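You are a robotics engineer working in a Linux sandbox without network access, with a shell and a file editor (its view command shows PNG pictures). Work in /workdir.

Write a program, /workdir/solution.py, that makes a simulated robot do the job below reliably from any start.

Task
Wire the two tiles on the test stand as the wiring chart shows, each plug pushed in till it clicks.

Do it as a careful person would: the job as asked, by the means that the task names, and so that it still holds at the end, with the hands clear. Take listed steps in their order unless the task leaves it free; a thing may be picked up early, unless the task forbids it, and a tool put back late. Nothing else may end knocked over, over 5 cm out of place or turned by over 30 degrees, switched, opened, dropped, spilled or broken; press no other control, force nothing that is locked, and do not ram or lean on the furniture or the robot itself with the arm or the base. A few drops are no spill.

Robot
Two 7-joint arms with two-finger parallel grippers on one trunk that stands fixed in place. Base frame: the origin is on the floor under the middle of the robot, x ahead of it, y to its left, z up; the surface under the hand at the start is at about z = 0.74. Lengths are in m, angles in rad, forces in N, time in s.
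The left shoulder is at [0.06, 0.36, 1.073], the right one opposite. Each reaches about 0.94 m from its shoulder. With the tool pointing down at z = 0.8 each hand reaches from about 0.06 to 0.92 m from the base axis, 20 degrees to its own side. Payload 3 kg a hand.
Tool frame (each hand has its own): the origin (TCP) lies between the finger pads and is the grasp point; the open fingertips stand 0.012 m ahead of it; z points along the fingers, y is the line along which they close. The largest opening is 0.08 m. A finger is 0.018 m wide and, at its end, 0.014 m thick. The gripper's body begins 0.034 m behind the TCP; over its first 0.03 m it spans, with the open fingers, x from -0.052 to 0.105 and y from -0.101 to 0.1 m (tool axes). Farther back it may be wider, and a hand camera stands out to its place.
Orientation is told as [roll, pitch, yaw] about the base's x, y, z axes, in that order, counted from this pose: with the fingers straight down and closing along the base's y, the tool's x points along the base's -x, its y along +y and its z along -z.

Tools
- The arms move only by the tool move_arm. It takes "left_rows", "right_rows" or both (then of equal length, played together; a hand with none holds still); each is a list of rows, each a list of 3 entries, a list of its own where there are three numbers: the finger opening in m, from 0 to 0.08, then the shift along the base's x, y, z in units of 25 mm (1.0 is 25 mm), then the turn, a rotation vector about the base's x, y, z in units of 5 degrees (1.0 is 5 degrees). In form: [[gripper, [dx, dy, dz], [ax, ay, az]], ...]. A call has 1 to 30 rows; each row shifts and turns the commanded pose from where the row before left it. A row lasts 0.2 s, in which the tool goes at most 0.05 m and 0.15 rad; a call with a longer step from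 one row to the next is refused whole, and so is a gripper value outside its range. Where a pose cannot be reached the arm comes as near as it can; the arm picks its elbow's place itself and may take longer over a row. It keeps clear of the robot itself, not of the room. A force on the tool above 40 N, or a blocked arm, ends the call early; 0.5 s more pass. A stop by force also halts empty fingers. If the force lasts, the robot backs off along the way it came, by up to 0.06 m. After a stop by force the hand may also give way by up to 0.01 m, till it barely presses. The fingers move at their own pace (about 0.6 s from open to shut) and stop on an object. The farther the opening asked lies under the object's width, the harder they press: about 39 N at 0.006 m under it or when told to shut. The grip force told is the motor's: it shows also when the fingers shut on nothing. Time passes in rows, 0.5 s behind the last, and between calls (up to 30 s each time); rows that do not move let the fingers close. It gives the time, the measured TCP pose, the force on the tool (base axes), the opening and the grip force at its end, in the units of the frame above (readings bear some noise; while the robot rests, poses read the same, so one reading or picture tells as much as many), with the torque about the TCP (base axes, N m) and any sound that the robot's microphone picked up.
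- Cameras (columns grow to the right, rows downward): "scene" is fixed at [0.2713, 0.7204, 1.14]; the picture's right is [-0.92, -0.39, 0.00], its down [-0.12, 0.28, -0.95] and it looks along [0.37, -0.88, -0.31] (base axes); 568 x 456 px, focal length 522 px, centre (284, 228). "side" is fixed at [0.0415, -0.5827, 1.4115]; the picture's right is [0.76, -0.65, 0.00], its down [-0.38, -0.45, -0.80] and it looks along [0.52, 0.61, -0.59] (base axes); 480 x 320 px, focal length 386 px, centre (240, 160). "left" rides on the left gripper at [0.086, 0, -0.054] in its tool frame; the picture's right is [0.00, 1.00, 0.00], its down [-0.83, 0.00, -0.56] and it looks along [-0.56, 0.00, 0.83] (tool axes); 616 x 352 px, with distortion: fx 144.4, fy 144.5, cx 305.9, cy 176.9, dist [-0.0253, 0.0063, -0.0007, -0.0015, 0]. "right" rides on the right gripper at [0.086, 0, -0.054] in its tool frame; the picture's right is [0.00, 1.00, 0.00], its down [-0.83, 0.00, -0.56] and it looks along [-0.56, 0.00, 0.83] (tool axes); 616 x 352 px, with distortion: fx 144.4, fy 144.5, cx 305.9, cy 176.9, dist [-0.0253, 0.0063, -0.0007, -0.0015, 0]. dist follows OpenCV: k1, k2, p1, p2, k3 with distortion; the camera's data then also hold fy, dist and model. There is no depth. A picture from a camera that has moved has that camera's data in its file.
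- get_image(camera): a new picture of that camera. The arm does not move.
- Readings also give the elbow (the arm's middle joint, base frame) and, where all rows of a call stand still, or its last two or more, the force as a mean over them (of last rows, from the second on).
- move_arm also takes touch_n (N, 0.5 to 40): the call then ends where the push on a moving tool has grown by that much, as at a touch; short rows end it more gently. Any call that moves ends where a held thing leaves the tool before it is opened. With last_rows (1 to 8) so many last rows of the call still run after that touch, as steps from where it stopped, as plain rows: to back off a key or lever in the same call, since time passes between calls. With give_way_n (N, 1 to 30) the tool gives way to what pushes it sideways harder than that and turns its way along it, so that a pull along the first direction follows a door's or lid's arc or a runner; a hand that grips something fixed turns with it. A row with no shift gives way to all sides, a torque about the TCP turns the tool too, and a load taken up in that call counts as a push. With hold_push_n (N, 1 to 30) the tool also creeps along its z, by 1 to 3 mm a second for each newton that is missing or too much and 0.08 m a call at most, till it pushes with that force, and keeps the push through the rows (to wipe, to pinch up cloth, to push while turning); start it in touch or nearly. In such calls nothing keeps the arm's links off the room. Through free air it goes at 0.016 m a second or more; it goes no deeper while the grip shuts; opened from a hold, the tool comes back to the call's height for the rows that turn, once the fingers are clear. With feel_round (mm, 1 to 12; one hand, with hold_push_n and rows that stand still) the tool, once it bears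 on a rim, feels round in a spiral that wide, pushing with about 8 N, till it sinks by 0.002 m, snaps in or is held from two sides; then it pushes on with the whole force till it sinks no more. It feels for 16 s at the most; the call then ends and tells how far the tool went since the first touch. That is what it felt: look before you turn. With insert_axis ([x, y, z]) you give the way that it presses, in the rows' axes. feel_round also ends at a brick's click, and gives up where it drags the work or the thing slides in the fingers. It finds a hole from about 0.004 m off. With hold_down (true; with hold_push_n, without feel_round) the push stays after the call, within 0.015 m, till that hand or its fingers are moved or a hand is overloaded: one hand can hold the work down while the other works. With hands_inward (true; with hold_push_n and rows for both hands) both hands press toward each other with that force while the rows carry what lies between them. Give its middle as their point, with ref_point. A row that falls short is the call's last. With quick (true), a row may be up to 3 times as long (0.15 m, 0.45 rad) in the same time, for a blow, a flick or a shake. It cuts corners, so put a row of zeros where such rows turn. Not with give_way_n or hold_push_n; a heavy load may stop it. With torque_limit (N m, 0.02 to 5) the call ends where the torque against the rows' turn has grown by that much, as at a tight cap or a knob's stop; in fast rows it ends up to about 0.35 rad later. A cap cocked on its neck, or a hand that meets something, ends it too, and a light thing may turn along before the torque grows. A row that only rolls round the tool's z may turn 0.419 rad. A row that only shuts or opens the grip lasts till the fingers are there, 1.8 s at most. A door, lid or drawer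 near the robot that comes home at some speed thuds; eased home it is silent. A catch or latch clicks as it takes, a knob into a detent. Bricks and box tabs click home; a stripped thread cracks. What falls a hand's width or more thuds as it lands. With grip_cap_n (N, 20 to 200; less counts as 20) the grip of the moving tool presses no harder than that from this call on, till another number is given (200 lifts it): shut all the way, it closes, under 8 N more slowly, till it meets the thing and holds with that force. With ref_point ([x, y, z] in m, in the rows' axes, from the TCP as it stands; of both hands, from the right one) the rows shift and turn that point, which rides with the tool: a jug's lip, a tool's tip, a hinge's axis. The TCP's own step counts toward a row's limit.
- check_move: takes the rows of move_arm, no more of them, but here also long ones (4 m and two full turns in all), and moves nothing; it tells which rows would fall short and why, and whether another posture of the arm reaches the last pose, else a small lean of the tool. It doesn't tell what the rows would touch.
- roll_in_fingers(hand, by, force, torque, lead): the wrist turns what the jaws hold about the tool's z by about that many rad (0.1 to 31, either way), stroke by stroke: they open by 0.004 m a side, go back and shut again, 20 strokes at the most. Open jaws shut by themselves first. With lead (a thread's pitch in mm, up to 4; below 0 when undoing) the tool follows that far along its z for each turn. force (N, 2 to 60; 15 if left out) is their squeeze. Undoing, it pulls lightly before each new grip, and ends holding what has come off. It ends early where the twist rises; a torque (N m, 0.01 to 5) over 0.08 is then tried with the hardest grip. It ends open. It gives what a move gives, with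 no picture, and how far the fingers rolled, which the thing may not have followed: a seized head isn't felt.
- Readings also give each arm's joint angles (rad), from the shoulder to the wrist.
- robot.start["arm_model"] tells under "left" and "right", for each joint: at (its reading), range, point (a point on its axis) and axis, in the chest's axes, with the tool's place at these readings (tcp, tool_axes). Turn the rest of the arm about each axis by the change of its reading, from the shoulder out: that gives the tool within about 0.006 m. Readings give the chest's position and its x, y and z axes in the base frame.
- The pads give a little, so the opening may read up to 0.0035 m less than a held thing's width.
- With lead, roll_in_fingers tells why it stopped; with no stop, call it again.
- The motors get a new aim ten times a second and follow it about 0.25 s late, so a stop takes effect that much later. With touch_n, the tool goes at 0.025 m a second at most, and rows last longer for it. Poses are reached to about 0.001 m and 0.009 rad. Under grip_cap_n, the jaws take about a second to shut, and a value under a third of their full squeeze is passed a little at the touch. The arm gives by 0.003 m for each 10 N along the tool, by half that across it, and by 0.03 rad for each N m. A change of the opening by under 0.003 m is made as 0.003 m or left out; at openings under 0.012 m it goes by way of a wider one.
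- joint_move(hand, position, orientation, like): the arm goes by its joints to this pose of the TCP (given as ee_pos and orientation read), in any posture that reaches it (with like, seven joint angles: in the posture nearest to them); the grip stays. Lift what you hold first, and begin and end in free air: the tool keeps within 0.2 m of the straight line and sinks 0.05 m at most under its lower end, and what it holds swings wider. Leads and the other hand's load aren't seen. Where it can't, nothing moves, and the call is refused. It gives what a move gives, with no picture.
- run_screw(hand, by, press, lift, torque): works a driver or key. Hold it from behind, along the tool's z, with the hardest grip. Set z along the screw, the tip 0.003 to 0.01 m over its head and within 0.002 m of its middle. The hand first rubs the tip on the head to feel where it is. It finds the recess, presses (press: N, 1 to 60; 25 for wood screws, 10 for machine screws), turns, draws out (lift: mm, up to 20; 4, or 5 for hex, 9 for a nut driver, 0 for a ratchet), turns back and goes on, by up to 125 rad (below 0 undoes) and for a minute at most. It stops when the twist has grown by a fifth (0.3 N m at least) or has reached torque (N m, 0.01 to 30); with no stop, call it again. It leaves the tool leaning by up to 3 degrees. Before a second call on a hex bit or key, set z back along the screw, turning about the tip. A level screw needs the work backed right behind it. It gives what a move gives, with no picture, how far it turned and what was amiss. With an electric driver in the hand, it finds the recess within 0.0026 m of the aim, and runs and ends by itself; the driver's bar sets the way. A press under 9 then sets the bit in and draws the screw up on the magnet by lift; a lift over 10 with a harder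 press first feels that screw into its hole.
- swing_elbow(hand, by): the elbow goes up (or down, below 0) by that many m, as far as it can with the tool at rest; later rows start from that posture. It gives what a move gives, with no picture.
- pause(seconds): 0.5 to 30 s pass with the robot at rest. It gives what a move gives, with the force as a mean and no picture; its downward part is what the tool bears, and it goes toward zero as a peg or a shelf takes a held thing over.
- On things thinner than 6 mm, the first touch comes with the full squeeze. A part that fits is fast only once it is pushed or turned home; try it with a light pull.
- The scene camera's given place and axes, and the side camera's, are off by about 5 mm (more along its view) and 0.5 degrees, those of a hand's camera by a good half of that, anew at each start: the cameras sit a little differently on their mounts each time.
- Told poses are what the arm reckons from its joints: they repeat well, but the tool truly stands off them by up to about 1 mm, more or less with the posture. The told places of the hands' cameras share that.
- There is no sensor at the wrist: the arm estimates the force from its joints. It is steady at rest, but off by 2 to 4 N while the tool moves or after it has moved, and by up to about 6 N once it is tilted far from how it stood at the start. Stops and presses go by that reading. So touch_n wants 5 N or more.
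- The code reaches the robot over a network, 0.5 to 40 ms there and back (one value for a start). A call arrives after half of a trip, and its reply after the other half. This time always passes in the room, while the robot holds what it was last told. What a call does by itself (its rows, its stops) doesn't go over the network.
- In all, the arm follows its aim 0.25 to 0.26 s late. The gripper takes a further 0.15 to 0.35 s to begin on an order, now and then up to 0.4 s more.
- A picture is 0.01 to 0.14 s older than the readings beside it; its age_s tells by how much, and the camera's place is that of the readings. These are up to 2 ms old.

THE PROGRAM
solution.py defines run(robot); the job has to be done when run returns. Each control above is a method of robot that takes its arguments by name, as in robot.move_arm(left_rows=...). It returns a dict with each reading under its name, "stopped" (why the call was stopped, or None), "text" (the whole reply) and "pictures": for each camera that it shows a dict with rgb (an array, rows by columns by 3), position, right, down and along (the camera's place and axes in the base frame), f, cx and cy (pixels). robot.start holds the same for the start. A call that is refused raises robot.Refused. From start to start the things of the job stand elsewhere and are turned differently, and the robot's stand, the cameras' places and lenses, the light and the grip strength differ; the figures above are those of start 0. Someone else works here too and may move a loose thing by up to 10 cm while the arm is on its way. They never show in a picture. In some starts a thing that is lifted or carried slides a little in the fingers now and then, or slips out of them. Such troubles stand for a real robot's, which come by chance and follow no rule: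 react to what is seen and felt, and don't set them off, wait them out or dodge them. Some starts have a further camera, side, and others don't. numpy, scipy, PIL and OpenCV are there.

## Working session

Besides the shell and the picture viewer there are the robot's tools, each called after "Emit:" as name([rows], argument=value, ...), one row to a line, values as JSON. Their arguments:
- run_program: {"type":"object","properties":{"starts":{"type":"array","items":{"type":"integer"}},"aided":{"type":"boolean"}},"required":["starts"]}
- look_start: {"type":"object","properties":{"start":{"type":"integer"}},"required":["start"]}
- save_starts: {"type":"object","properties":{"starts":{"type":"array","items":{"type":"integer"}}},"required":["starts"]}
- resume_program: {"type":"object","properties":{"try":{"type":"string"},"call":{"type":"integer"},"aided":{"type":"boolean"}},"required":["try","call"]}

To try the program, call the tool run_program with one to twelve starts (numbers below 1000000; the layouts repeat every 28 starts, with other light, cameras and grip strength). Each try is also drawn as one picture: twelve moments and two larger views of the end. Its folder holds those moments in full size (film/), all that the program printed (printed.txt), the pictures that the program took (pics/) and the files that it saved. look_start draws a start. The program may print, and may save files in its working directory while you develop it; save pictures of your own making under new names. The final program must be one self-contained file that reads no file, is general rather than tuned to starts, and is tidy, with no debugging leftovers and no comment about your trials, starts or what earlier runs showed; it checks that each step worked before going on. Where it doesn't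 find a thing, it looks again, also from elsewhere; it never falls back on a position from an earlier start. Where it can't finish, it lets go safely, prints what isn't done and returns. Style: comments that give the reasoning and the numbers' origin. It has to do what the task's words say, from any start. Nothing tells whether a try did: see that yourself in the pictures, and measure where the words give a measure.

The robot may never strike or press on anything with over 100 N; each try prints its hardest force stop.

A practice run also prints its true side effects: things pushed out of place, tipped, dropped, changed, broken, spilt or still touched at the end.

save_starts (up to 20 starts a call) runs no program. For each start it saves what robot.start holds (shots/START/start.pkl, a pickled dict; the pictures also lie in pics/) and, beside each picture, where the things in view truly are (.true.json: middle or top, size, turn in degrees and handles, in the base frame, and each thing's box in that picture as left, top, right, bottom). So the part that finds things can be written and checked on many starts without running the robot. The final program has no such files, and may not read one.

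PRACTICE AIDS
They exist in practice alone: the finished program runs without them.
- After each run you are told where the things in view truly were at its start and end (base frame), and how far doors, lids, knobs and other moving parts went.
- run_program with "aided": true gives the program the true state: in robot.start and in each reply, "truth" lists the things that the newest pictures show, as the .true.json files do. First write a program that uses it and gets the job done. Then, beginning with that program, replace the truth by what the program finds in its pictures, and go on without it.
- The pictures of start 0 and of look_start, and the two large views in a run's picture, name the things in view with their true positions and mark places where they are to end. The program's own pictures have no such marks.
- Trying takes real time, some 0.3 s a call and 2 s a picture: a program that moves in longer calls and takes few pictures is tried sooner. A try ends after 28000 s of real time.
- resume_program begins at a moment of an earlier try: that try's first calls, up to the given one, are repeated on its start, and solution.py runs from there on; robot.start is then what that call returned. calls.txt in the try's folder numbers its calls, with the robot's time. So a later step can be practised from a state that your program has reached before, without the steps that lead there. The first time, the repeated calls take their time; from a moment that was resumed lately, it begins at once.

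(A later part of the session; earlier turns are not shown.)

```bash
cd /workdir; for i in $(seq 50); do ps aux | grep -q "[e]14.py runs" || break; sleep 10; done; cat v/a4.txt v/b4.txt | wc -l;  cat v/a4.txt v/b4.txt | grep -E '<<<|\?'; echo; cat v/a4.txt v/b4.txt | grep -v '<<<' | grep -E ' [+-]0\.(2[3-9]|[3-9].) -?0\.0. .*->'
```

```text
140
_start171 tile A IN ?
_start172 4 tile A 5V    True -0.38 -0.01  -24 -> -0.35 0.00  +45 grips 0 <<<<
_start179 11 tile A 5V    True -0.34 0.04  -29 -> -0.33 0.04  +37 grips 0 <<<<
_start200 4 tile A 5V    True -0.38 -0.01  -24 -> -0.35 0.00  +45 grips 0 <<<<
_start202 6 driver DATA  True +0.13 0.07   -5 -> +0.10 0.06   +3 grips 0 <<<<
_start207 11 tile A 5V    True -0.34 0.04  -28 -> -0.33 0.04  +36 grips 0 <<<<
_start208 tile B 5V ?
_start212 16 tile A 5V    True -0.29 0.01  -24 -> -0.29 0.01  +15 grips 0 <<<<
_start214 driver 5V A ?
_start180 12 tile A 5V    True -0.06 0.14  -17 -> -0.06 0.13  -41 grips 0 <<<<
_start180 tile B 5V ?
_start184 16 tile A 5V    True -0.29 0.01  -23 -> -0.29 0.01  +15 grips 0 <<<<

_start168 0 tile B 5V    True +0.33 0.03  +29 -> +0.32 0.02  -29 grips 8 
_start169 1 tile A 5V    True -0.30 0.04  -16 -> -0.30 0.03  +22 grips 4 
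_start170 2 tile B 5V    True +0.35 0.03  -32 -> +0.35 0.03  -45 grips 8 
_start173 5 tile A 5V    True -0.37 0.01   -2 -> -0.36 0.01  +47 grips 8 
_start174 6 tile B 5V    True +0.37 0.08  +13 -> +0.36 0.07  -57 grips 8 
_start178 10 tile B 5V    True +0.39 0.06   -3 -> +0.38 0.06  -62 grips 8 
_start202 6 tile B 5V    True +0.37 0.08  +13 -> +0.36 0.07  -56 grips 8 
_start181 13 tile A 5V    True -0.37 0.07  -12 -> -0.36 0.07  +53 grips 8 
_start182 14 tile B 5V    True +0.41 0.01  +32 -> +0.37 0.02  -54 grips 8 
_start187 19 tile A 5V    True -0.33 0.06   +1 -> -0.33 0.06  +36 grips 4 
_start188 20 tile B 5V    True +0.34 0.05   -4 -> +0.34 0.05  -42 grips 8 
_start191 23 tile A 5V    True -0.28 0.08  -31 -> -0.28 0.08  +27 grips 8 
_start191 23 tile B 5V    True +0.32 0.04  +25 -> +0.32 0.03  -31 grips 8 
_start193 25 tile A 5V    True -0.28 0.09  -31 -> -0.27 0.09  +27 grips 8 
_start195 27 tile B 5V    True +0.36 0.09  +32 -> +0.35 0.08  -54 grips 8 
```

```bash
cd /workdir && cmp solution.py old/final037.py && echo same && wc -l solution.py && ls && ls runs | tail -5
```

```text
same
1488 solution.py
aided1.py
base.py
build.sh
cal1.py
calls.py
chk.py
cr.py
d1.py
d2.py
d3.py
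d4.py
d5.py
d6.py
e1.py
e10.py
e11.py
e12.py
e13.py
e14.py
e2.py
e3.py
e4.py
e5.py
e6.py
e7.py
e8.py
e9.py
ev.py
ev2.py
ev3.py
ev4.py
ev5.py
ev6.py
ev7.py
ev8.py
ev9.py
fin
final.py
first.py
geo.py
hs.py
inj.py
inj2.py
jump.py
kin.py
lay.py
mc.py
mk.sh
mkset.py
mont.py
mp.py
mq.py
off.py
old
ov.py
pf.py
pic.py
pics
prev.py
replay.py
runs
shots
sm.py
solution.py
spy.py
src
st1.py
st2.py
start0
sum.py
t1.py
t2.py
t3.py
t4.py
t5.py
t6.py
t_col.py
t_kin.py
t_kin2.py
t_wb.py
tags.py
tp.py
tr.py
tt.py
uc.py
v
037_start214
037_start218
037_start220
037_start222
037_start223
```

```bash
cd /workdir && sed -n 1,330p solution.py
```

```text
"""Wire the two tiles on the test stand as the wiring chart shows.

Each of the eight plugs goes through the same steps:
  1. A hand camera looks down on the bench. The loose plugs are found, and paired by following their cords.
  2. A plug that the fingers cannot get at, or that the next cord would bury, is first moved to a free place.
  3. One hand takes the plug by its body, brings it before the socket and looks at how it sits in the fingers.
  4. The other hand holds the light stand down while the first pushes the plug in, until the click is heard.
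A step that does not work raises Setback. The hands then let go, and the job goes on from a new look at the bench.

Units are m, rad and N. A pose is (place, axes) in the base frame, with the axes as the columns of a matrix.
Places near the stand are given as u (to the right along its face), d (out from the face), h (above the sockets).
"""
from collections import namedtuple
from contextlib import contextmanager, suppress
from itertools import combinations, product

import cv2
import numpy as np
from numpy import radians as rad
from scipy.ndimage import map_coordinates
from scipy.optimize import least_squares
from scipy.spatial.distance import cdist
from scipy.spatial.transform import Rotation

# ----------------------------------------------------------------------------------------------------------------------
# The things of the job. Their sizes are measured in the hand cameras' pictures; their places are found each time.
# ----------------------------------------------------------------------------------------------------------------------

TABLE = 0.74                     # the bench top, from the robot's description
SOCKET_HEIGHT = 0.062            # the row of sockets above the bench
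STAND_BOX = ((-0.25, -0.085, -SOCKET_HEIGHT), (0.25, 0.0, 0.06))        # two opposite corners, as u, d, h
SOCKETS = {"tile A IN": -0.222, "tile A 5V": -0.160, "tile A OUT": -0.098,          # u of each socket
           "driver 5V A": -0.044, "driver DATA": 0.0, "driver 5V B": 0.044,
           "tile B IN": 0.098, "tile B 5V": 0.160, "tile B OUT": 0.222}

# What the chart shows: yellow leads carry data, red ones 5 V, and tile B OUT stays free. Yellow comes first, because
# the red leads join nearer sockets, so that their slack stands out before the yellow sockets between them.
CHART = [("yellow", ("tile A IN", "driver DATA")), ("yellow", ("tile A OUT", "tile B IN")),
         ("red", ("tile A 5V", "driver 5V A")), ("red", ("driver 5V B", "tile B 5V"))]
COLOURS = ("yellow", "red")
OTHER_COLOUR = {"yellow": "red", "red": "yellow"}
SOCKET_COLOUR = {name: "red" if "5V" in name else "yellow" for name in SOCKETS}

CORD = 0.305                                 # a cord's length between the strain reliefs
TAIL = 0.024                                 # from the middle of a plug's body back to where the cord comes out
TIP = {"yellow": 0.026, "red": 0.024}        # from the middle of the body forward to the tip of the metal nose
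WIDTH = {"yellow": 0.0151, "red": 0.0125}    # the opening that the gripper reads when it holds the body
LYING = 0.007                                # the axis of a lying plug above the bench: half of the body's height

# ----------------------------------------------------------------------------------------------------------------------
# Geometry
# ----------------------------------------------------------------------------------------------------------------------

UP = np.array([0.0, 0.0, 1.0])
DOWN = np.diag([-1.0, 1.0, -1.0])            # the tool's axes at orientation [0, 0, 0]


def along(heading):
    return np.array([np.cos(heading), np.sin(heading), 0.0])


def wrap(angle):
    return (angle + np.pi) % (2 * np.pi) - np.pi


def lack(value, wanted):
    """By how much a value falls short of the wanted one, or 0."""
    return np.maximum(0, wanted - value)


def turn(vector):
    return cv2.Rodrigues(np.asarray(vector, float))[0]


def turn_between(a, b):
    return Rotation.from_matrix(b @ a.T).as_rotvec()


def leaning(heading, tilt):
    """The tool's axes with the fingers tilted from straight down toward the heading, and the camera behind them."""
    return turn(UP * heading) @ turn([0, -tilt, 0]) @ DOWN


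def at_height(pose, z):
    return np.r_[pose[0][:2], z], pose[1]


def shifted(pose, shift):
    return pose[0] + shift, pose[1]


def between(a, b, step, angle):
    """The poses on the straight way from a (left out) to b, no farther apart than the step and the angle."""
    shift, spin = b[0] - a[0], turn_between(a[1], b[1])
    n = int(max(1, np.ceil(np.linalg.norm(shift) / step), np.ceil(np.linalg.norm(spin) / angle)))
    return [(a[0] + shift * k / n, turn(spin * k / n) @ a[1]) for k in range(1, n + 1)]


def box_points(*spans):
    """Points that fill a box, at most 12 mm apart: less than a plug's width, so that no plug slips between them."""
    axes = [np.linspace(a, b, int(np.ceil((b - a) / 0.012)) + 1) for a, b in spans]
    return np.stack(np.meshgrid(*axes), -1).reshape(-1, 3)


def lattice(origin, a, b, span_a, span_b, step):
    """A raster of points on a plane, with its columns along a and its rows along b."""
    columns, rows = np.meshgrid(np.arange(*span_a, step), np.arange(*span_b, step))
    return origin + columns[..., None] * a + rows[..., None] * b


class Stand:
    """The stand's frame. The origin is the mouth of the DATA socket, and the heading is the way the plugs go in."""

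    def __init__(self, origin, heading):
        self.origin, self.heading = np.array(origin, float), heading
        self.inward, self.right = along(heading), along(heading - np.pi / 2)
        self.axes = np.array([self.right, -self.inward, UP])

    def point(self, u, d=0.0, h=0.0):
        return self.origin + np.array([u, d, h]) @ self.axes

    def lying(self, u, d=0.0):
        """The middle of a plug that lies on the bench there."""
        return self.point(u, d, LYING - SOCKET_HEIGHT)

    def local(self, points):
        return (points - self.origin) @ self.axes.T


class Plug:
    """A plug: the middle of its body, where its nose points (pitch > 0 is nose up), and its socket if it is in one."""

    def __init__(self, colour, centre, heading, pitch=0.0, socket=None):
        self.colour, self.centre, self.heading, self.pitch = colour, np.array(centre, float), wrap(heading), pitch
        self.axes = turn(UP * heading) @ turn([0, -pitch, 0])
        self.socket, self.likeness = socket, 0.0

    def coincides(self, other):
        """Two plugs cannot be nearer than a body's width, so these are two findings of one."""
        return np.linalg.norm(self.centre - other.centre) < 0.013


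# ----------------------------------------------------------------------------------------------------------------------
# Pictures. Only the hand cameras are used: they come near enough for the 2 mm that a socket forgives.
# ----------------------------------------------------------------------------------------------------------------------

def ramp(x, zero, one):
    return np.clip((x - zero) / (one - zero), 0, 1)


def distance_to(mask):
    return cv2.distanceTransform((~mask).astype(np.uint8), cv2.DIST_L2, 5)


def colour_cast(rgb):
    """A camera's tint: that of the picture's grey pixels (walls, chart, gripper) that are neither dark nor washed out.

    The mat, which fills half of the picture, is greener than grey by 0.26. A tint is not even half as green.
    """
    logs = np.log(rgb.reshape(-1, 3).astype(np.float32) + 4)
    (r, g, b), bright = logs.T, logs.mean(1)
    grey = (np.abs(g - (r + b) / 2) < 0.13) & (np.abs(r - b) < 0.6)
    grey &= (bright > np.percentile(bright, 25)) & (logs.max(1) < np.log(254))
    return np.exp(np.median((logs - bright[:, None])[grey], 0)) if grey.any() else np.ones(3)


class Camera:
    """A hand camera in its tool's frame. Its error (a shift and a turn) is what the mount is off the told place."""

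    def __init__(self, picture, tool):
        axes = Rotation.from_matrix([picture["right"], picture["down"], picture["along"]]).as_matrix()
        self.place, self.axes = (np.array(picture["position"]) - tool[0]) @ tool[1], axes @ tool[1]
        self.error = np.zeros(6)
        self.focal = np.array([picture["f"], picture.get("fy", picture["f"])])
        self.middle = np.array([picture["cx"], picture["cy"]])
        self.dist = np.array(picture.get("dist", np.zeros(5)), float)
        self.cast = colour_cast(picture["rgb"])


class View:
    """A picture with the tool's pose, and maps of how red and how yellow each pixel is, from 0 to 1."""

    def __init__(self, rgb, camera, tool):
        self.camera, self.tool = camera, tool
        self.rgb = rgb / camera.cast
        # Ratios of the channels do not change with the light; the 4 keeps the grain of dark pixels out of them.
        # The ramps run from just above the green mat and the grey things to just below the leads' own colours.
        r, g, b = np.log(self.rgb + 4).transpose(2, 0, 1)
        self.maps = {"red": ramp(r - g - 0.6 * np.maximum(g - b - 0.2, 0), 0.05, 0.35),
                     "yellow": ramp(np.minimum(r, g) - b, 0.3, 0.75) * ramp(r - g, 0.65, 0.45),
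                     "warmth": self.rgb[..., 0] - self.rgb[..., 2]}

    def silhouette(self, colour, pale):
        """The map of a colour with edges that stay in place however blurred the picture is."""
        hue, warmth = self.maps[colour], self.maps["warmth"]
        if pale:        # a plug in the fingers is shaded and glossy, and there is only the dark stand behind it
            r, g, b = np.log(self.rgb + 12).transpose(2, 0, 1)
            hue = {"red": ramp(r - g - 0.6 * np.maximum(g - b - 0.15, 0), 0.04, 0.16),
                   "yellow": ramp(np.minimum(r, g) - b, 0.17, 0.32) * ramp(r - g, 0.55, 0.35)}[colour]
        # Warmth mixes linearly in a blur, so the true edge lies where it has fallen to about half of that nearby.
        full = np.maximum(cv2.dilate(cv2.GaussianBlur(warmth, (0, 0), 0.7), np.ones((5, 5))), 10)
        return np.maximum(np.minimum(hue, ramp(warmth / full, 0.225, 0.725)), cv2.erode(hue, np.ones((5, 5))))

    @property
    def eye(self):
        return self.tool[0] + self.tool[1] @ (self.camera.place + self.camera.error[:3])

    @property
    def axes(self):
        """The picture's right, down and along, as rows."""
        return turn(self.camera.error[3:]) @ self.camera.axes @ self.tool[1].T

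    def project(self, points):
        """Pixels by OpenCV's lens model. It folds back far outside the picture, so such points are marked as out."""
        seen = (points - self.eye) @ self.axes.T
        flat = seen[..., :2] / np.maximum(seen[..., 2:], 1e-4)
        x, y = np.moveaxis(np.clip(flat, -3, 3), -1, 0)
        k1, k2, p1, p2, k3 = self.camera.dist
        r = x * x + y * y
        scale = 1 + r * (k1 + r * (k2 + r * k3))
        bent = np.stack([x * scale + 2 * p1 * x * y + p2 * (r + 2 * x * x),
                         y * scale + p1 * (r + 2 * y * y) + 2 * p2 * x * y], -1)
        return np.where(np.abs(flat) < 3, bent * self.camera.focal + self.camera.middle, -99)

    def rays(self, pixels):
        bent = (pixels - self.camera.middle) / self.camera.focal
        flat = cv2.undistortPoints(bent[:, None], np.eye(3), self.camera.dist)[:, 0]
        rays = np.c_[flat, np.ones(len(flat))] @ self.axes
        return rays / np.linalg.norm(rays, axis=1)[:, None]

    def sample(self, name, points):
        """A map's values at points in the room. Over a lattice, that is a picture without perspective."""
        return map_coordinates(self.maps[name], np.moveaxis(self.project(points), -1, 0)[::-1], order=1)

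    def shows(self, points, border=8):
        pixels = self.project(points)
        return ((pixels > border) & (pixels < np.array(self.rgb.shape[1::-1]) - border)).all(-1)


# ----------------------------------------------------------------------------------------------------------------------
# Finding the stand by its sockets
# ----------------------------------------------------------------------------------------------------------------------

def search_stand(view):
    """Slide the row of coloured sockets over all that the arms reach. Gives (score, stand); a socket adds up to 1."""
    step = 0.002
    points = lattice(UP * (TABLE + SOCKET_HEIGHT), along(0), along(np.pi / 2), (0.35, 1.1), (-0.65, 0.65), step)
    spots = {}
    for colour in COLOURS:      # spots of a socket's size stand out, large patches of the same colour do not
        image = view.sample(colour, points)
        fine, coarse = (cv2.GaussianBlur(image, (0, 0), size / step) for size in (0.006, 0.03))
        spots[colour] = np.tanh(2.5 * (fine - coarse))
    best = (0, None)
    for heading in rad(np.arange(-30, 31)):
        cells = along(heading - np.pi / 2)[1::-1] / step
        score = sum(np.roll(spots[SOCKET_COLOUR[name]], -np.round(u * cells).astype(int), (0, 1))
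                    for name, u in SOCKETS.items())
        if score.max() > best[0]:
            best = (score.max(), Stand(points.reshape(-1, 3)[score.argmax()], heading))
    return best


def socket_pattern(colour):
    """An empty socket from the front, 0.5 mm a pixel: 24 mm across, with a 6 mm round or a 13 by 9 mm square hole."""
    x, y = np.abs(np.meshgrid(*[(np.arange(64) - 31.5) * 0.5] * 2))
    if colour == "red":
        shape = (np.hypot(x, y) < 12) & (np.hypot(x, y) > 3)
    else:
        shape = (np.maximum(x, y) < 12) & ((x > 6.5) | (y > 4.5))
    return cv2.GaussianBlur(shape.astype(np.float32), (0, 0), 1.5)


def sight_sockets(view, stand, names):
    """(view, name, pixel) for each of these sockets that shows, empty and unhidden, near its expected place."""
    sightings, step = [], 0.0005
    slack = 28                  # 14 mm each way: well under half of the distance between two sockets
    span = (-(31.5 + slack) * step, (32 + slack) * step)
    for name in names:
        middle = stand.point(SOCKETS[name])
        if not view.shows(middle, 15):
            continue
        face = view.sample("warmth", lattice(middle, stand.right, UP, span, span, step))
        match = cv2.matchTemplate(face, socket_pattern(SOCKET_COLOUR[name]), cv2.TM_CCOEFF_NORMED)
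        y, x = np.unravel_index(match.argmax(), match.shape)
        # A plug or a cord in front spoils the match. The peak of a good one is refined by a parabola.
        if match[y, x] > 0.84 and 0 < x < 2 * slack and 0 < y < 2 * slack:
            dx, dy = (0.5 * (a - c) / (a - 2 * b + c - 1e-9)
                      for a, b, c in (match[y, x - 1:x + 2], match[y - 1:y + 2, x]))
            offset = step * ((x + dx - slack) * stand.right + (y + dy - slack) * UP)
            sightings.append((view, name, view.project(middle + offset)))
    return sightings


def sockets_in_place(view, stand):
    """How many sockets show their colour where they should be, be it their own or that of a plug in them."""
    face = lattice(stand.origin, stand.right, UP, (-0.009, 0.01), (-0.009, 0.01), 0.003)
    return sum(view.sample(SOCKET_COLOUR[name], face + u * stand.right).mean() > 0.3 for name, u in SOCKETS.items())


def fit_stand(stand, sightings, doubt, camera=None):
    """Fit the stand, which may be off by the doubt, to sightings. Gives it with the median miss in pixels.

    With a camera, that camera's error is fitted too, which takes views from several places and angles.
    """
    by_view = {}
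    for view, name, pixel in sightings:
        by_view.setdefault(view, []).append([SOCKETS[name], *pixel])
    tables = [(view, np.array(rows)) for view, rows in by_view.items()]

    def moved(x):
        return Stand(stand.origin + x[:3], stand.heading + x[3])

    def misses(x):
        if camera:
            camera.error = x[4:]
        guess = moved(x)
        return np.vstack([view.project(guess.origin + rows[:, :1] * guess.right) - rows[:, 1:]
                          for view, rows in tables])

    # The height is known from the bench, and the stand's ends lie 0.25 m from its middle. The robot's description
    # puts a hand camera about 3 mm and 0.3 degrees off. A sighting is taken to be good to 0.4 pixels.
    spread = np.r_[doubt, doubt, min(doubt, 0.003), doubt / 0.25, [0.003] * 3 + [0.006] * 3 if camera else []]
    x = least_squares(lambda x: np.r_[misses(x).ravel() / 0.4, x / spread], np.zeros(len(spread)),
                      x_scale=spread, loss="soft_l1").x
    return moved(x), np.median(np.linalg.norm(misses(x), axis=1))


# ----------------------------------------------------------------------------------------------------------------------
# Finding plugs, by laying the silhouette of a model over the picture
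# ----------------------------------------------------------------------------------------------------------------------
```

Emit:
run_program(starts=[196,197,201,203,204,205,206,209])

```text
start 196: the program ran to its end; ended at 547 s after 367 calls; force stops 0; side effects: none; picture: runs/038_start196/film.png
truly, at the start (base frame, m): power lead middle [0.429, 0.149, 0.743]; power plug middle [0.491, 0.235, 0.747], turned -63.0 degrees; power plug middle [0.535, 0.149, 0.747], turned -63.0 degrees; data lead middle [0.515, 0.081, 0.743]; data plug middle [0.609, 0.142, 0.747], turned -88.0 degrees; data plug middle [0.612, 0.046, 0.747], turned -88.0 degrees; data lead middle [0.504, -0.097, 0.743]; data plug middle [0.604, -0.056, 0.747], turned -94.0 degrees; data plug middle [0.597, -0.152, 0.747], turned -94.0 degrees; power lead middle [0.516, -0.362, 0.743]; power plug middle [0.585, -0.282, 0.747], turned -68.0 degrees; power plug middle [0.622, -0.371, 0.747], turned -68.0 degrees; thumb nut middle [0.59, 0.418, 0.747], turned -90.0 degrees; thumb nut middle [0.52, 0.418, 0.747], turned -90.0 degrees; tile test stand middle [0.731, -0.058, 0.801], turned -97.0 degrees; buzzer middle [0.59, 0.48, 0.753], turned -90.0 degrees
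truly, at the end (base frame, m): power lead middle [0.61, 0.051, 0.789]; power plug middle [0.68, -0.006, 0.802], turned -100.0 degrees; power plug middle [0.695, 0.108, 0.802], turned -96.0 degrees; data lead middle [0.613, 0.068, 0.785]; data plug middle [0.705, 0.169, 0.802], turned -96.0 degrees; data plug middle [0.676, -0.05, 0.802], turned -99.0 degrees; data lead middle [0.592, -0.04, 0.785]; data plug middle [0.689, 0.046, 0.802], turned -96.0 degrees; data plug middle [0.664, -0.147, 0.802], turned -98.0 degrees; power lead middle [0.588, -0.127, 0.784]; power plug middle [0.654, -0.209, 0.802], turned -99.0 degrees; power plug middle [0.667, -0.094, 0.802], turned -97.0 degrees; thumb nut middle [0.52, 0.418, 0.747], turned -90.0 degrees; controller card middle [0.518, 0.48, 0.747], turned -90.0 degrees; buzzer middle [0.59, 0.48, 0.753], turned -90.0 degrees; thumb nut middle [0.59, 0.418, 0.747], turned -90.0 degrees
All four leads clicked home.

start 197: the program ran to its end; ended at 586 s after 383 calls; force stops 0; side effects: none; picture: runs/038_start197/film.png
truly, at the start (base frame, m): power lead middle [0.525, 0.283, 0.743]; power plug middle [0.631, 0.283, 0.747], turned -117.0 degrees; power plug middle [0.588, 0.198, 0.747], turned -117.0 degrees; data lead middle [0.449, -0.023, 0.744]; data plug middle [0.554, 0.003, 0.747], turned -102.0 degrees; data plug middle [0.533, -0.091, 0.747], turned -103.0 degrees; data lead middle [0.5, -0.08, 0.743]; data plug middle [0.606, -0.062, 0.747], turned -107.0 degrees; data plug middle [0.579, -0.154, 0.747], turned -107.0 degrees; power lead middle [0.501, -0.25, 0.743]; power plug middle [0.607, -0.261, 0.747], turned -123.0 degrees; power plug middle [0.555, -0.342, 0.747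], turned -123.0 degrees; tile test stand middle [0.742, -0.008, 0.801], turned -83.0 degrees
truly, at the end (base frame, m): power lead middle [0.593, 0.081, 0.792]; power plug middle [0.679, 0.03, 0.802], turned -86.0 degrees; power plug middle [0.667, 0.143, 0.801], turned -81.0 degrees; data lead middle [0.598, 0.086, 0.781]; data plug middle [0.662, 0.205, 0.802], turned -81.0 degrees; data plug middle [0.687, -0.014, 0.802], turned -85.0 degrees; data lead middle [0.603, -0.024, 0.786]; data plug middle [0.676, 0.082, 0.802], turned -82.0 degrees; data plug middle [0.698, -0.111, 0.802], turned -86.0 degrees; power lead middle [0.621, -0.11, 0.785]; power plug middle [0.704, -0.173, 0.802], turned -84.0 degrees; power plug middle [0.69, -0.059, 0.802], turned -83.0 degrees; thumb nut middle [0.52, 0.418, 0.747], turned -90.0 degrees; controller card middle [0.518, 0.48, 0.747], turned -90.0 degrees; buzzer middle [0.59, 0.48, 0.753], turned -90.0 degrees; thumb nut middle [0.59, 0.418, 0.747], turned -90.0 degrees
All four leads clicked home.

start 201: the program ran to its end; ended at 532 s after 364 calls; force stops 0; side effects: none; picture: runs/038_start201/film.png
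truly, at the start (base frame, m): power lead middle [0.614, 0.253, 0.743]; power plug middle [0.712, 0.293, 0.747], turned -95.0 degrees; power plug middle [0.704, 0.197, 0.747], turned -95.0 degrees; data lead middle [0.497, 0.021, 0.743]; data plug middle [0.599, 0.056, 0.747], turned -97.0 degrees; data plug middle [0.587, -0.039, 0.747], turned -97.0 degrees; data lead middle [0.527, -0.16, 0.743]; data plug middle [0.604, -0.086, 0.747], turned -72.0 degrees; data plug middle [0.633, -0.177, 0.747], turned -72.0 degrees; power lead middle [0.461, -0.295, 0.743]; power plug middle [0.562, -0.264, 0.747], turned -100.0 degrees; power plug middle [0.545, -0.359, 0.747], turned -100.0 degrees; thumb nut middle [0.59, 0.368, 0.747], turned -90.0 degrees; thumb nut middle [0.52, 0.368, 0.747], turned -90.0 degrees; buzzer middle [0.59, 0.43, 0.753], turned -90.0 degrees; tile test stand middle [0.756, -0.078, 0.801], turned -91.0 degrees
truly, at the end (base frame, m): power lead middle [0.622, 0.03, 0.789]; power plug middle [0.699, -0.032, 0.802], turned -93.0 degrees; power plug middle [0.702, 0.082, 0.802], turned -89.0 degrees; data lead middle [0.625, 0.035, 0.784]; data plug middle [0.705, 0.144, 0.802], turned -89.0 degrees; data plug middle [0.701, -0.076, 0.802], turned -93.0 degrees; data lead middle [0.616, -0.074, 0.784]; data plug middle [0.703, 0.02, 0.802], turned -90.0 degrees; data plug middle [0.698, -0.174, 0.802], turned -93.0 degrees; power lead middle [0.62, -0.165, 0.789]; power plug middle [0.696, -0.236, 0.802], turned -93.0 degrees; power plug middle [0.697, -0.121, 0.802], turned -91.0 degrees; controller card middle [0.518, 0.43, 0.747], turned -90.0 degrees; thumb nut middle [0.52, 0.368, 0.747], turned -90.0 degrees; red dot matrix block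 middle [0.518, 0.495, 0.747], turned -80.0 degrees; buzzer middle [0.59, 0.43, 0.753], turned -90.0 degrees
All four leads clicked home.

start 203: the program ran to its end; ended at 538 s after 358 calls; force stops 2, the hardest at 40 N; side effects: none; picture: runs/038_start203/film.png
truly, at the start (base frame, m): power lead middle [0.387, 0.152, 0.743]; power plug middle [0.467, 0.222, 0.747], turned -76.0 degrees; power plug middle [0.491, 0.129, 0.747], turned -76.0 degrees; data lead middle [0.468, -0.006, 0.743]; data plug middle [0.563, 0.045, 0.747], turned -88.0 degrees; data plug middle [0.566, -0.051, 0.747], turned -88.0 degrees; data lead middle [0.44, -0.143, 0.743]; data plug middle [0.541, -0.106, 0.747], turned -96.0 degrees; data plug middle [0.531, -0.201, 0.747], turned -96.0 degrees; power lead middle [0.441, -0.315, 0.743]; power plug middle [0.547, -0.314, 0.747], turned -117.0 degrees; power plug middle [0.504, -0.4, 0.747], turned -117.0 degrees; tile test stand middle [0.681, -0.067, 0.801], turned -89.0 degrees; wiring chart middle [0.866, -0.089, 0.898], turned -88.0 degrees
truly, at the end (base frame, m): power lead middle [0.545, 0.026, 0.789]; power plug middle [0.624, -0.024, 0.802], turned -89.0 degrees; power plug middle [0.621, 0.091, 0.802], turned -87.0 degrees; data lead middle [0.545, 0.041, 0.785]; data plug middle [0.621, 0.153, 0.802], turned -87.0 degrees; data plug middle [0.626, -0.068, 0.802], turned -91.0 degrees; data lead middle [0.541, -0.069, 0.785]; data plug middle [0.624, 0.029, 0.802], turned -88.0 degrees; data plug middle [0.628, -0.166, 0.802], turned -91.0 degrees; power lead middle [0.549, -0.161, 0.784]; power plug middle [0.627, -0.228, 0.802], turned -90.0 degrees; power plug middle [0.625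, -0.113, 0.802], turned -88.0 degrees; controller card middle [0.468, 0.43, 0.747], turned -90.0 degrees; buzzer middle [0.54, 0.43, 0.753], turned -90.0 degrees; thumb nut middle [0.47, 0.368, 0.747], turned -90.0 degrees; red dot matrix block middle [0.468, 0.495, 0.747], turned -80.0 degrees
All four leads clicked home.

start 204: the program ran to its end; ended at 573 s after 388 calls; force stops 0; side effects: none; picture: runs/038_start204/film.png
truly, at the start (base frame, m): power lead middle [0.426, 0.21, 0.743]; power plug middle [0.526, 0.247, 0.747], turned -97.0 degrees; power plug middle [0.515, 0.152, 0.747], turned -97.0 degrees; data lead middle [0.563, 0.066, 0.743]; data plug middle [0.657, 0.116, 0.747], turned -88.0 degrees; data plug middle [0.66, 0.02, 0.747], turned -88.0 degrees; data lead middle [0.539, -0.078, 0.743]; data plug middle [0.647, -0.08, 0.747], turned -118.0 degrees; data plug middle [0.602, -0.166, 0.747], turned -118.0 degrees; power lead middle [0.478, -0.265, 0.743]; power plug middle [0.573, -0.217, 0.747], turned -90.0 degrees; power plug middle [0.573, -0.313, 0.747], turned -90.0 degrees; thumb nut middle [0.59, 0.418, 0.747], turned -90.0 degrees; thumb nut middle [0.52, 0.418, 0.747], turned -90.0 degrees; buzzer middle [0.59, 0.48, 0.753], turned -90.0 degrees; buzzer holder middle [0.59, 0.48, 0.745], turned -90.0 degrees
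truly, at the end (base frame, m): power lead middle [0.617, 0.03, 0.79]; power plug middle [0.694, -0.025, 0.802], turned -93.0 degrees; power plug middle [0.697, 0.09, 0.802], turned -89.0 degrees; data lead middle [0.62, 0.044, 0.784]; data plug middle [0.701, 0.152, 0.802], turned -90.0 degrees; data plug middle [0.695, -0.069, 0.802], turned -93.0 degrees; data lead middle [0.611, -0.066, 0.784]; data plug middle [0.697, 0.028, 0.802], turned -91.0 degrees; data plug middle [0.692, -0.167, 0.802], turned -93.0 degrees; power lead middle [0.613, -0.157, 0.789]; power plug middle [0.689, -0.229, 0.802], turned -93.0 degrees; power plug middle [0.691, -0.113, 0.802], turned -92.0 degrees; thumb nut middle [0.52, 0.418, 0.747], turned -90.0 degrees; controller card middle [0.518, 0.48, 0.747], turned -90.0 degrees; buzzer middle [0.59, 0.48, 0.753], turned -90.0 degrees; thumb nut middle [0.59, 0.418, 0.747], turned -90.0 degrees
All four leads clicked home.

start 205: the program ran to its end; ended at 560 s after 392 calls; force stops 0; side effects: none; picture: runs/038_start205/film.png
truly, at the start (base frame, m): power lead middle [0.522, 0.281, 0.743]; power plug middle [0.628, 0.28, 0.747], turned -118.0 degrees; power plug middle [0.584, 0.195, 0.747], turned -117.0 degrees; data lead middle [0.574, 0.082, 0.743]; data plug middle [0.661, 0.145, 0.747], turned -81.0 degrees; data plug middle [0.676, 0.05, 0.747], turned -81.0 degrees; data lead middle [0.545, -0.126, 0.743]; data plug middle [0.619, -0.048, 0.747], turned -70.0 degrees; data plug middle [0.652, -0.138, 0.747], turned -70.0 degrees; power lead middle [0.519, -0.233, 0.743]; power plug middle [0.621, -0.206, 0.747], turned -102.0 degrees; power plug middle [0.601, -0.3, 0.747], turned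 -102.0 degrees
truly, at the end (base frame, m): power lead middle [0.652, 0.082, 0.79]; power plug middle [0.734, 0.035, 0.802], turned -87.0 degrees; power plug middle [0.725, 0.149, 0.802], turned -84.0 degrees; data lead middle [0.652, 0.094, 0.784]; data plug middle [0.72, 0.211, 0.802], turned -83.0 degrees; data plug middle [0.739, -0.009, 0.802], turned -88.0 degrees; data lead middle [0.655, -0.017, 0.785]; data plug middle [0.731, 0.087, 0.802], turned -84.0 degrees; data plug middle [0.748, -0.107, 0.802], turned -86.0 degrees; power lead middle [0.67, -0.103, 0.787]; power plug middle [0.751, -0.169, 0.802], turned -86.0 degrees; power plug middle [0.741, -0.054, 0.802], turned -85.0 degrees; thumb nut middle [0.57, 0.468, 0.747], turned -90.0 degrees; controller card middle [0.568, 0.53, 0.747], turned -90.0 degrees; thumb nut middle [0.64, 0.468, 0.747], turned -90.0 degrees; buzzer middle [0.64, 0.53, 0.753], turned -90.0 degrees
All four leads clicked home.

start 206: the program ran to its end; ended at 580 s after 384 calls; force stops 0; side effects: none; picture: runs/038_start206/film.png
truly, at the start (base frame, m): power lead middle [0.542, 0.247, 0.743]; power plug middle [0.612, 0.328, 0.747], turned -68.0 degrees; power plug middle [0.648, 0.239, 0.747], turned -68.0 degrees; data lead middle [0.556, 0.086, 0.743]; data plug middle [0.644, 0.148, 0.747], turned -81.0 degrees; data plug middle [0.659, 0.053, 0.747], turned -81.0 degrees; data lead middle [0.575, -0.096, 0.743]; data plug middle [0.67, -0.047, 0.747], turned -89.0 degrees; data plug middle [0.672, -0.143, 0.747], turned -89.0 degrees; power lead middle [0.634, -0.297, 0.743]; power plug middle [0.727, -0.246, 0.747], turned -88.0 degrees; power plug middle [0.731, -0.341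, 0.747], turned -88.0 degrees; thumb nut middle [0.57, 0.468, 0.747], turned -90.0 degrees; thumb nut middle [0.64, 0.468, 0.747], turned -90.0 degrees; controller card middle [0.568, 0.53, 0.747], turned -90.0 degrees; buzzer middle [0.64, 0.53, 0.753], turned -90.0 degrees
truly, at the end (base frame, m): power lead middle [0.652, 0.149, 0.791]; power plug middle [0.736, 0.098, 0.802], turned -87.0 degrees; power plug middle [0.726, 0.212, 0.802], turned -83.0 degrees; data lead middle [0.654, 0.156, 0.783]; data plug middle [0.721, 0.274, 0.802], turned -82.0 degrees; data plug middle [0.742, 0.054, 0.802], turned -87.0 degrees; data lead middle [0.669, 0.05, 0.78]; data plug middle [0.751, -0.044, 0.802], turned -86.0 degrees; data plug middle [0.733, 0.151, 0.802], turned -84.0 degrees; power lead middle [0.674, -0.04, 0.784]; power plug middle [0.755, -0.105, 0.802], turned -86.0 degrees; power plug middle [0.745, 0.01, 0.802], turned -85.0 degrees; thumb nut middle [0.57, 0.468, 0.747], turned -90.0 degrees; controller card middle [0.568, 0.53, 0.747], turned -90.0 degrees; thumb nut middle [0.64, 0.468, 0.747], turned -90.0 degrees; buzzer middle [0.64, 0.53, 0.753], turned -90.0 degrees
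All four leads clicked home.

start 209: the program ran to its end; ended at 529 s after 363 calls; force stops 0; side effects: none; picture: runs/038_start209/film.png
truly, at the start (base frame, m): power lead middle [0.52, 0.184, 0.743]; power plug middle [0.619, 0.222, 0.747], turned -96.0 degrees; power plug middle [0.609, 0.126, 0.747], turned -96.0 degrees; data lead middle [0.531, 0.054, 0.743]; data plug middle [0.639, 0.05, 0.747], turned -119.0 degrees; data plug middle [0.593, -0.035, 0.747], turned -119.0 degrees; data lead middle [0.537, -0.182, 0.743]; data plug middle [0.629, -0.14, 0.747], turned -86.0 degrees; data plug middle [0.637, -0.236, 0.747], turned -85.0 degrees; power lead middle [0.474, -0.29, 0.743]; power plug middle [0.568, -0.242, 0.747], turned -90.0 degrees; power plug middle [0.569, -0.338, 0.747], turned -90.0 degrees; thumb nut middle [0.64, 0.368, 0.747], turned -90.0 degrees; thumb nut middle [0.57, 0.368, 0.747], turned -90.0 degrees; tile test stand middle [0.78, -0.129, 0.801], turned -83.0 degrees; buzzer middle [0.64, 0.43, 0.753], turned -90.0 degrees
truly, at the end (base frame, m): power lead middle [0.634, -0.049, 0.788]; power plug middle [0.718, -0.092, 0.802], turned -85.0 degrees; power plug middle [0.703, 0.021, 0.802], turned -80.0 degrees; data lead middle [0.633, -0.036, 0.784]; data plug middle [0.697, 0.083, 0.802], turned -80.0 degrees; data plug middle [0.725, -0.136, 0.802], turned -84.0 degrees; data lead middle [0.641, -0.14, 0.783]; data plug middle [0.713, -0.039, 0.802], turned -82.0 degrees; data plug middle [0.737, -0.233, 0.802], turned -84.0 degrees; power lead middle [0.644, -0.251, 0.786]; power plug middle [0.728, -0.18, 0.802], turned -83.0 degrees; power plug middle [0.743, -0.295, 0.802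], turned -83.0 degrees; controller card middle [0.568, 0.43, 0.747], turned -90.0 degrees; sign surround middle [0.48, 0.535, 0.752], turned -90.0 degrees; thumb nut middle [0.57, 0.368, 0.747], turned -90.0 degrees; red dot matrix block middle [0.568, 0.495, 0.747], turned -80.0 degrees
All four leads clicked home.
```

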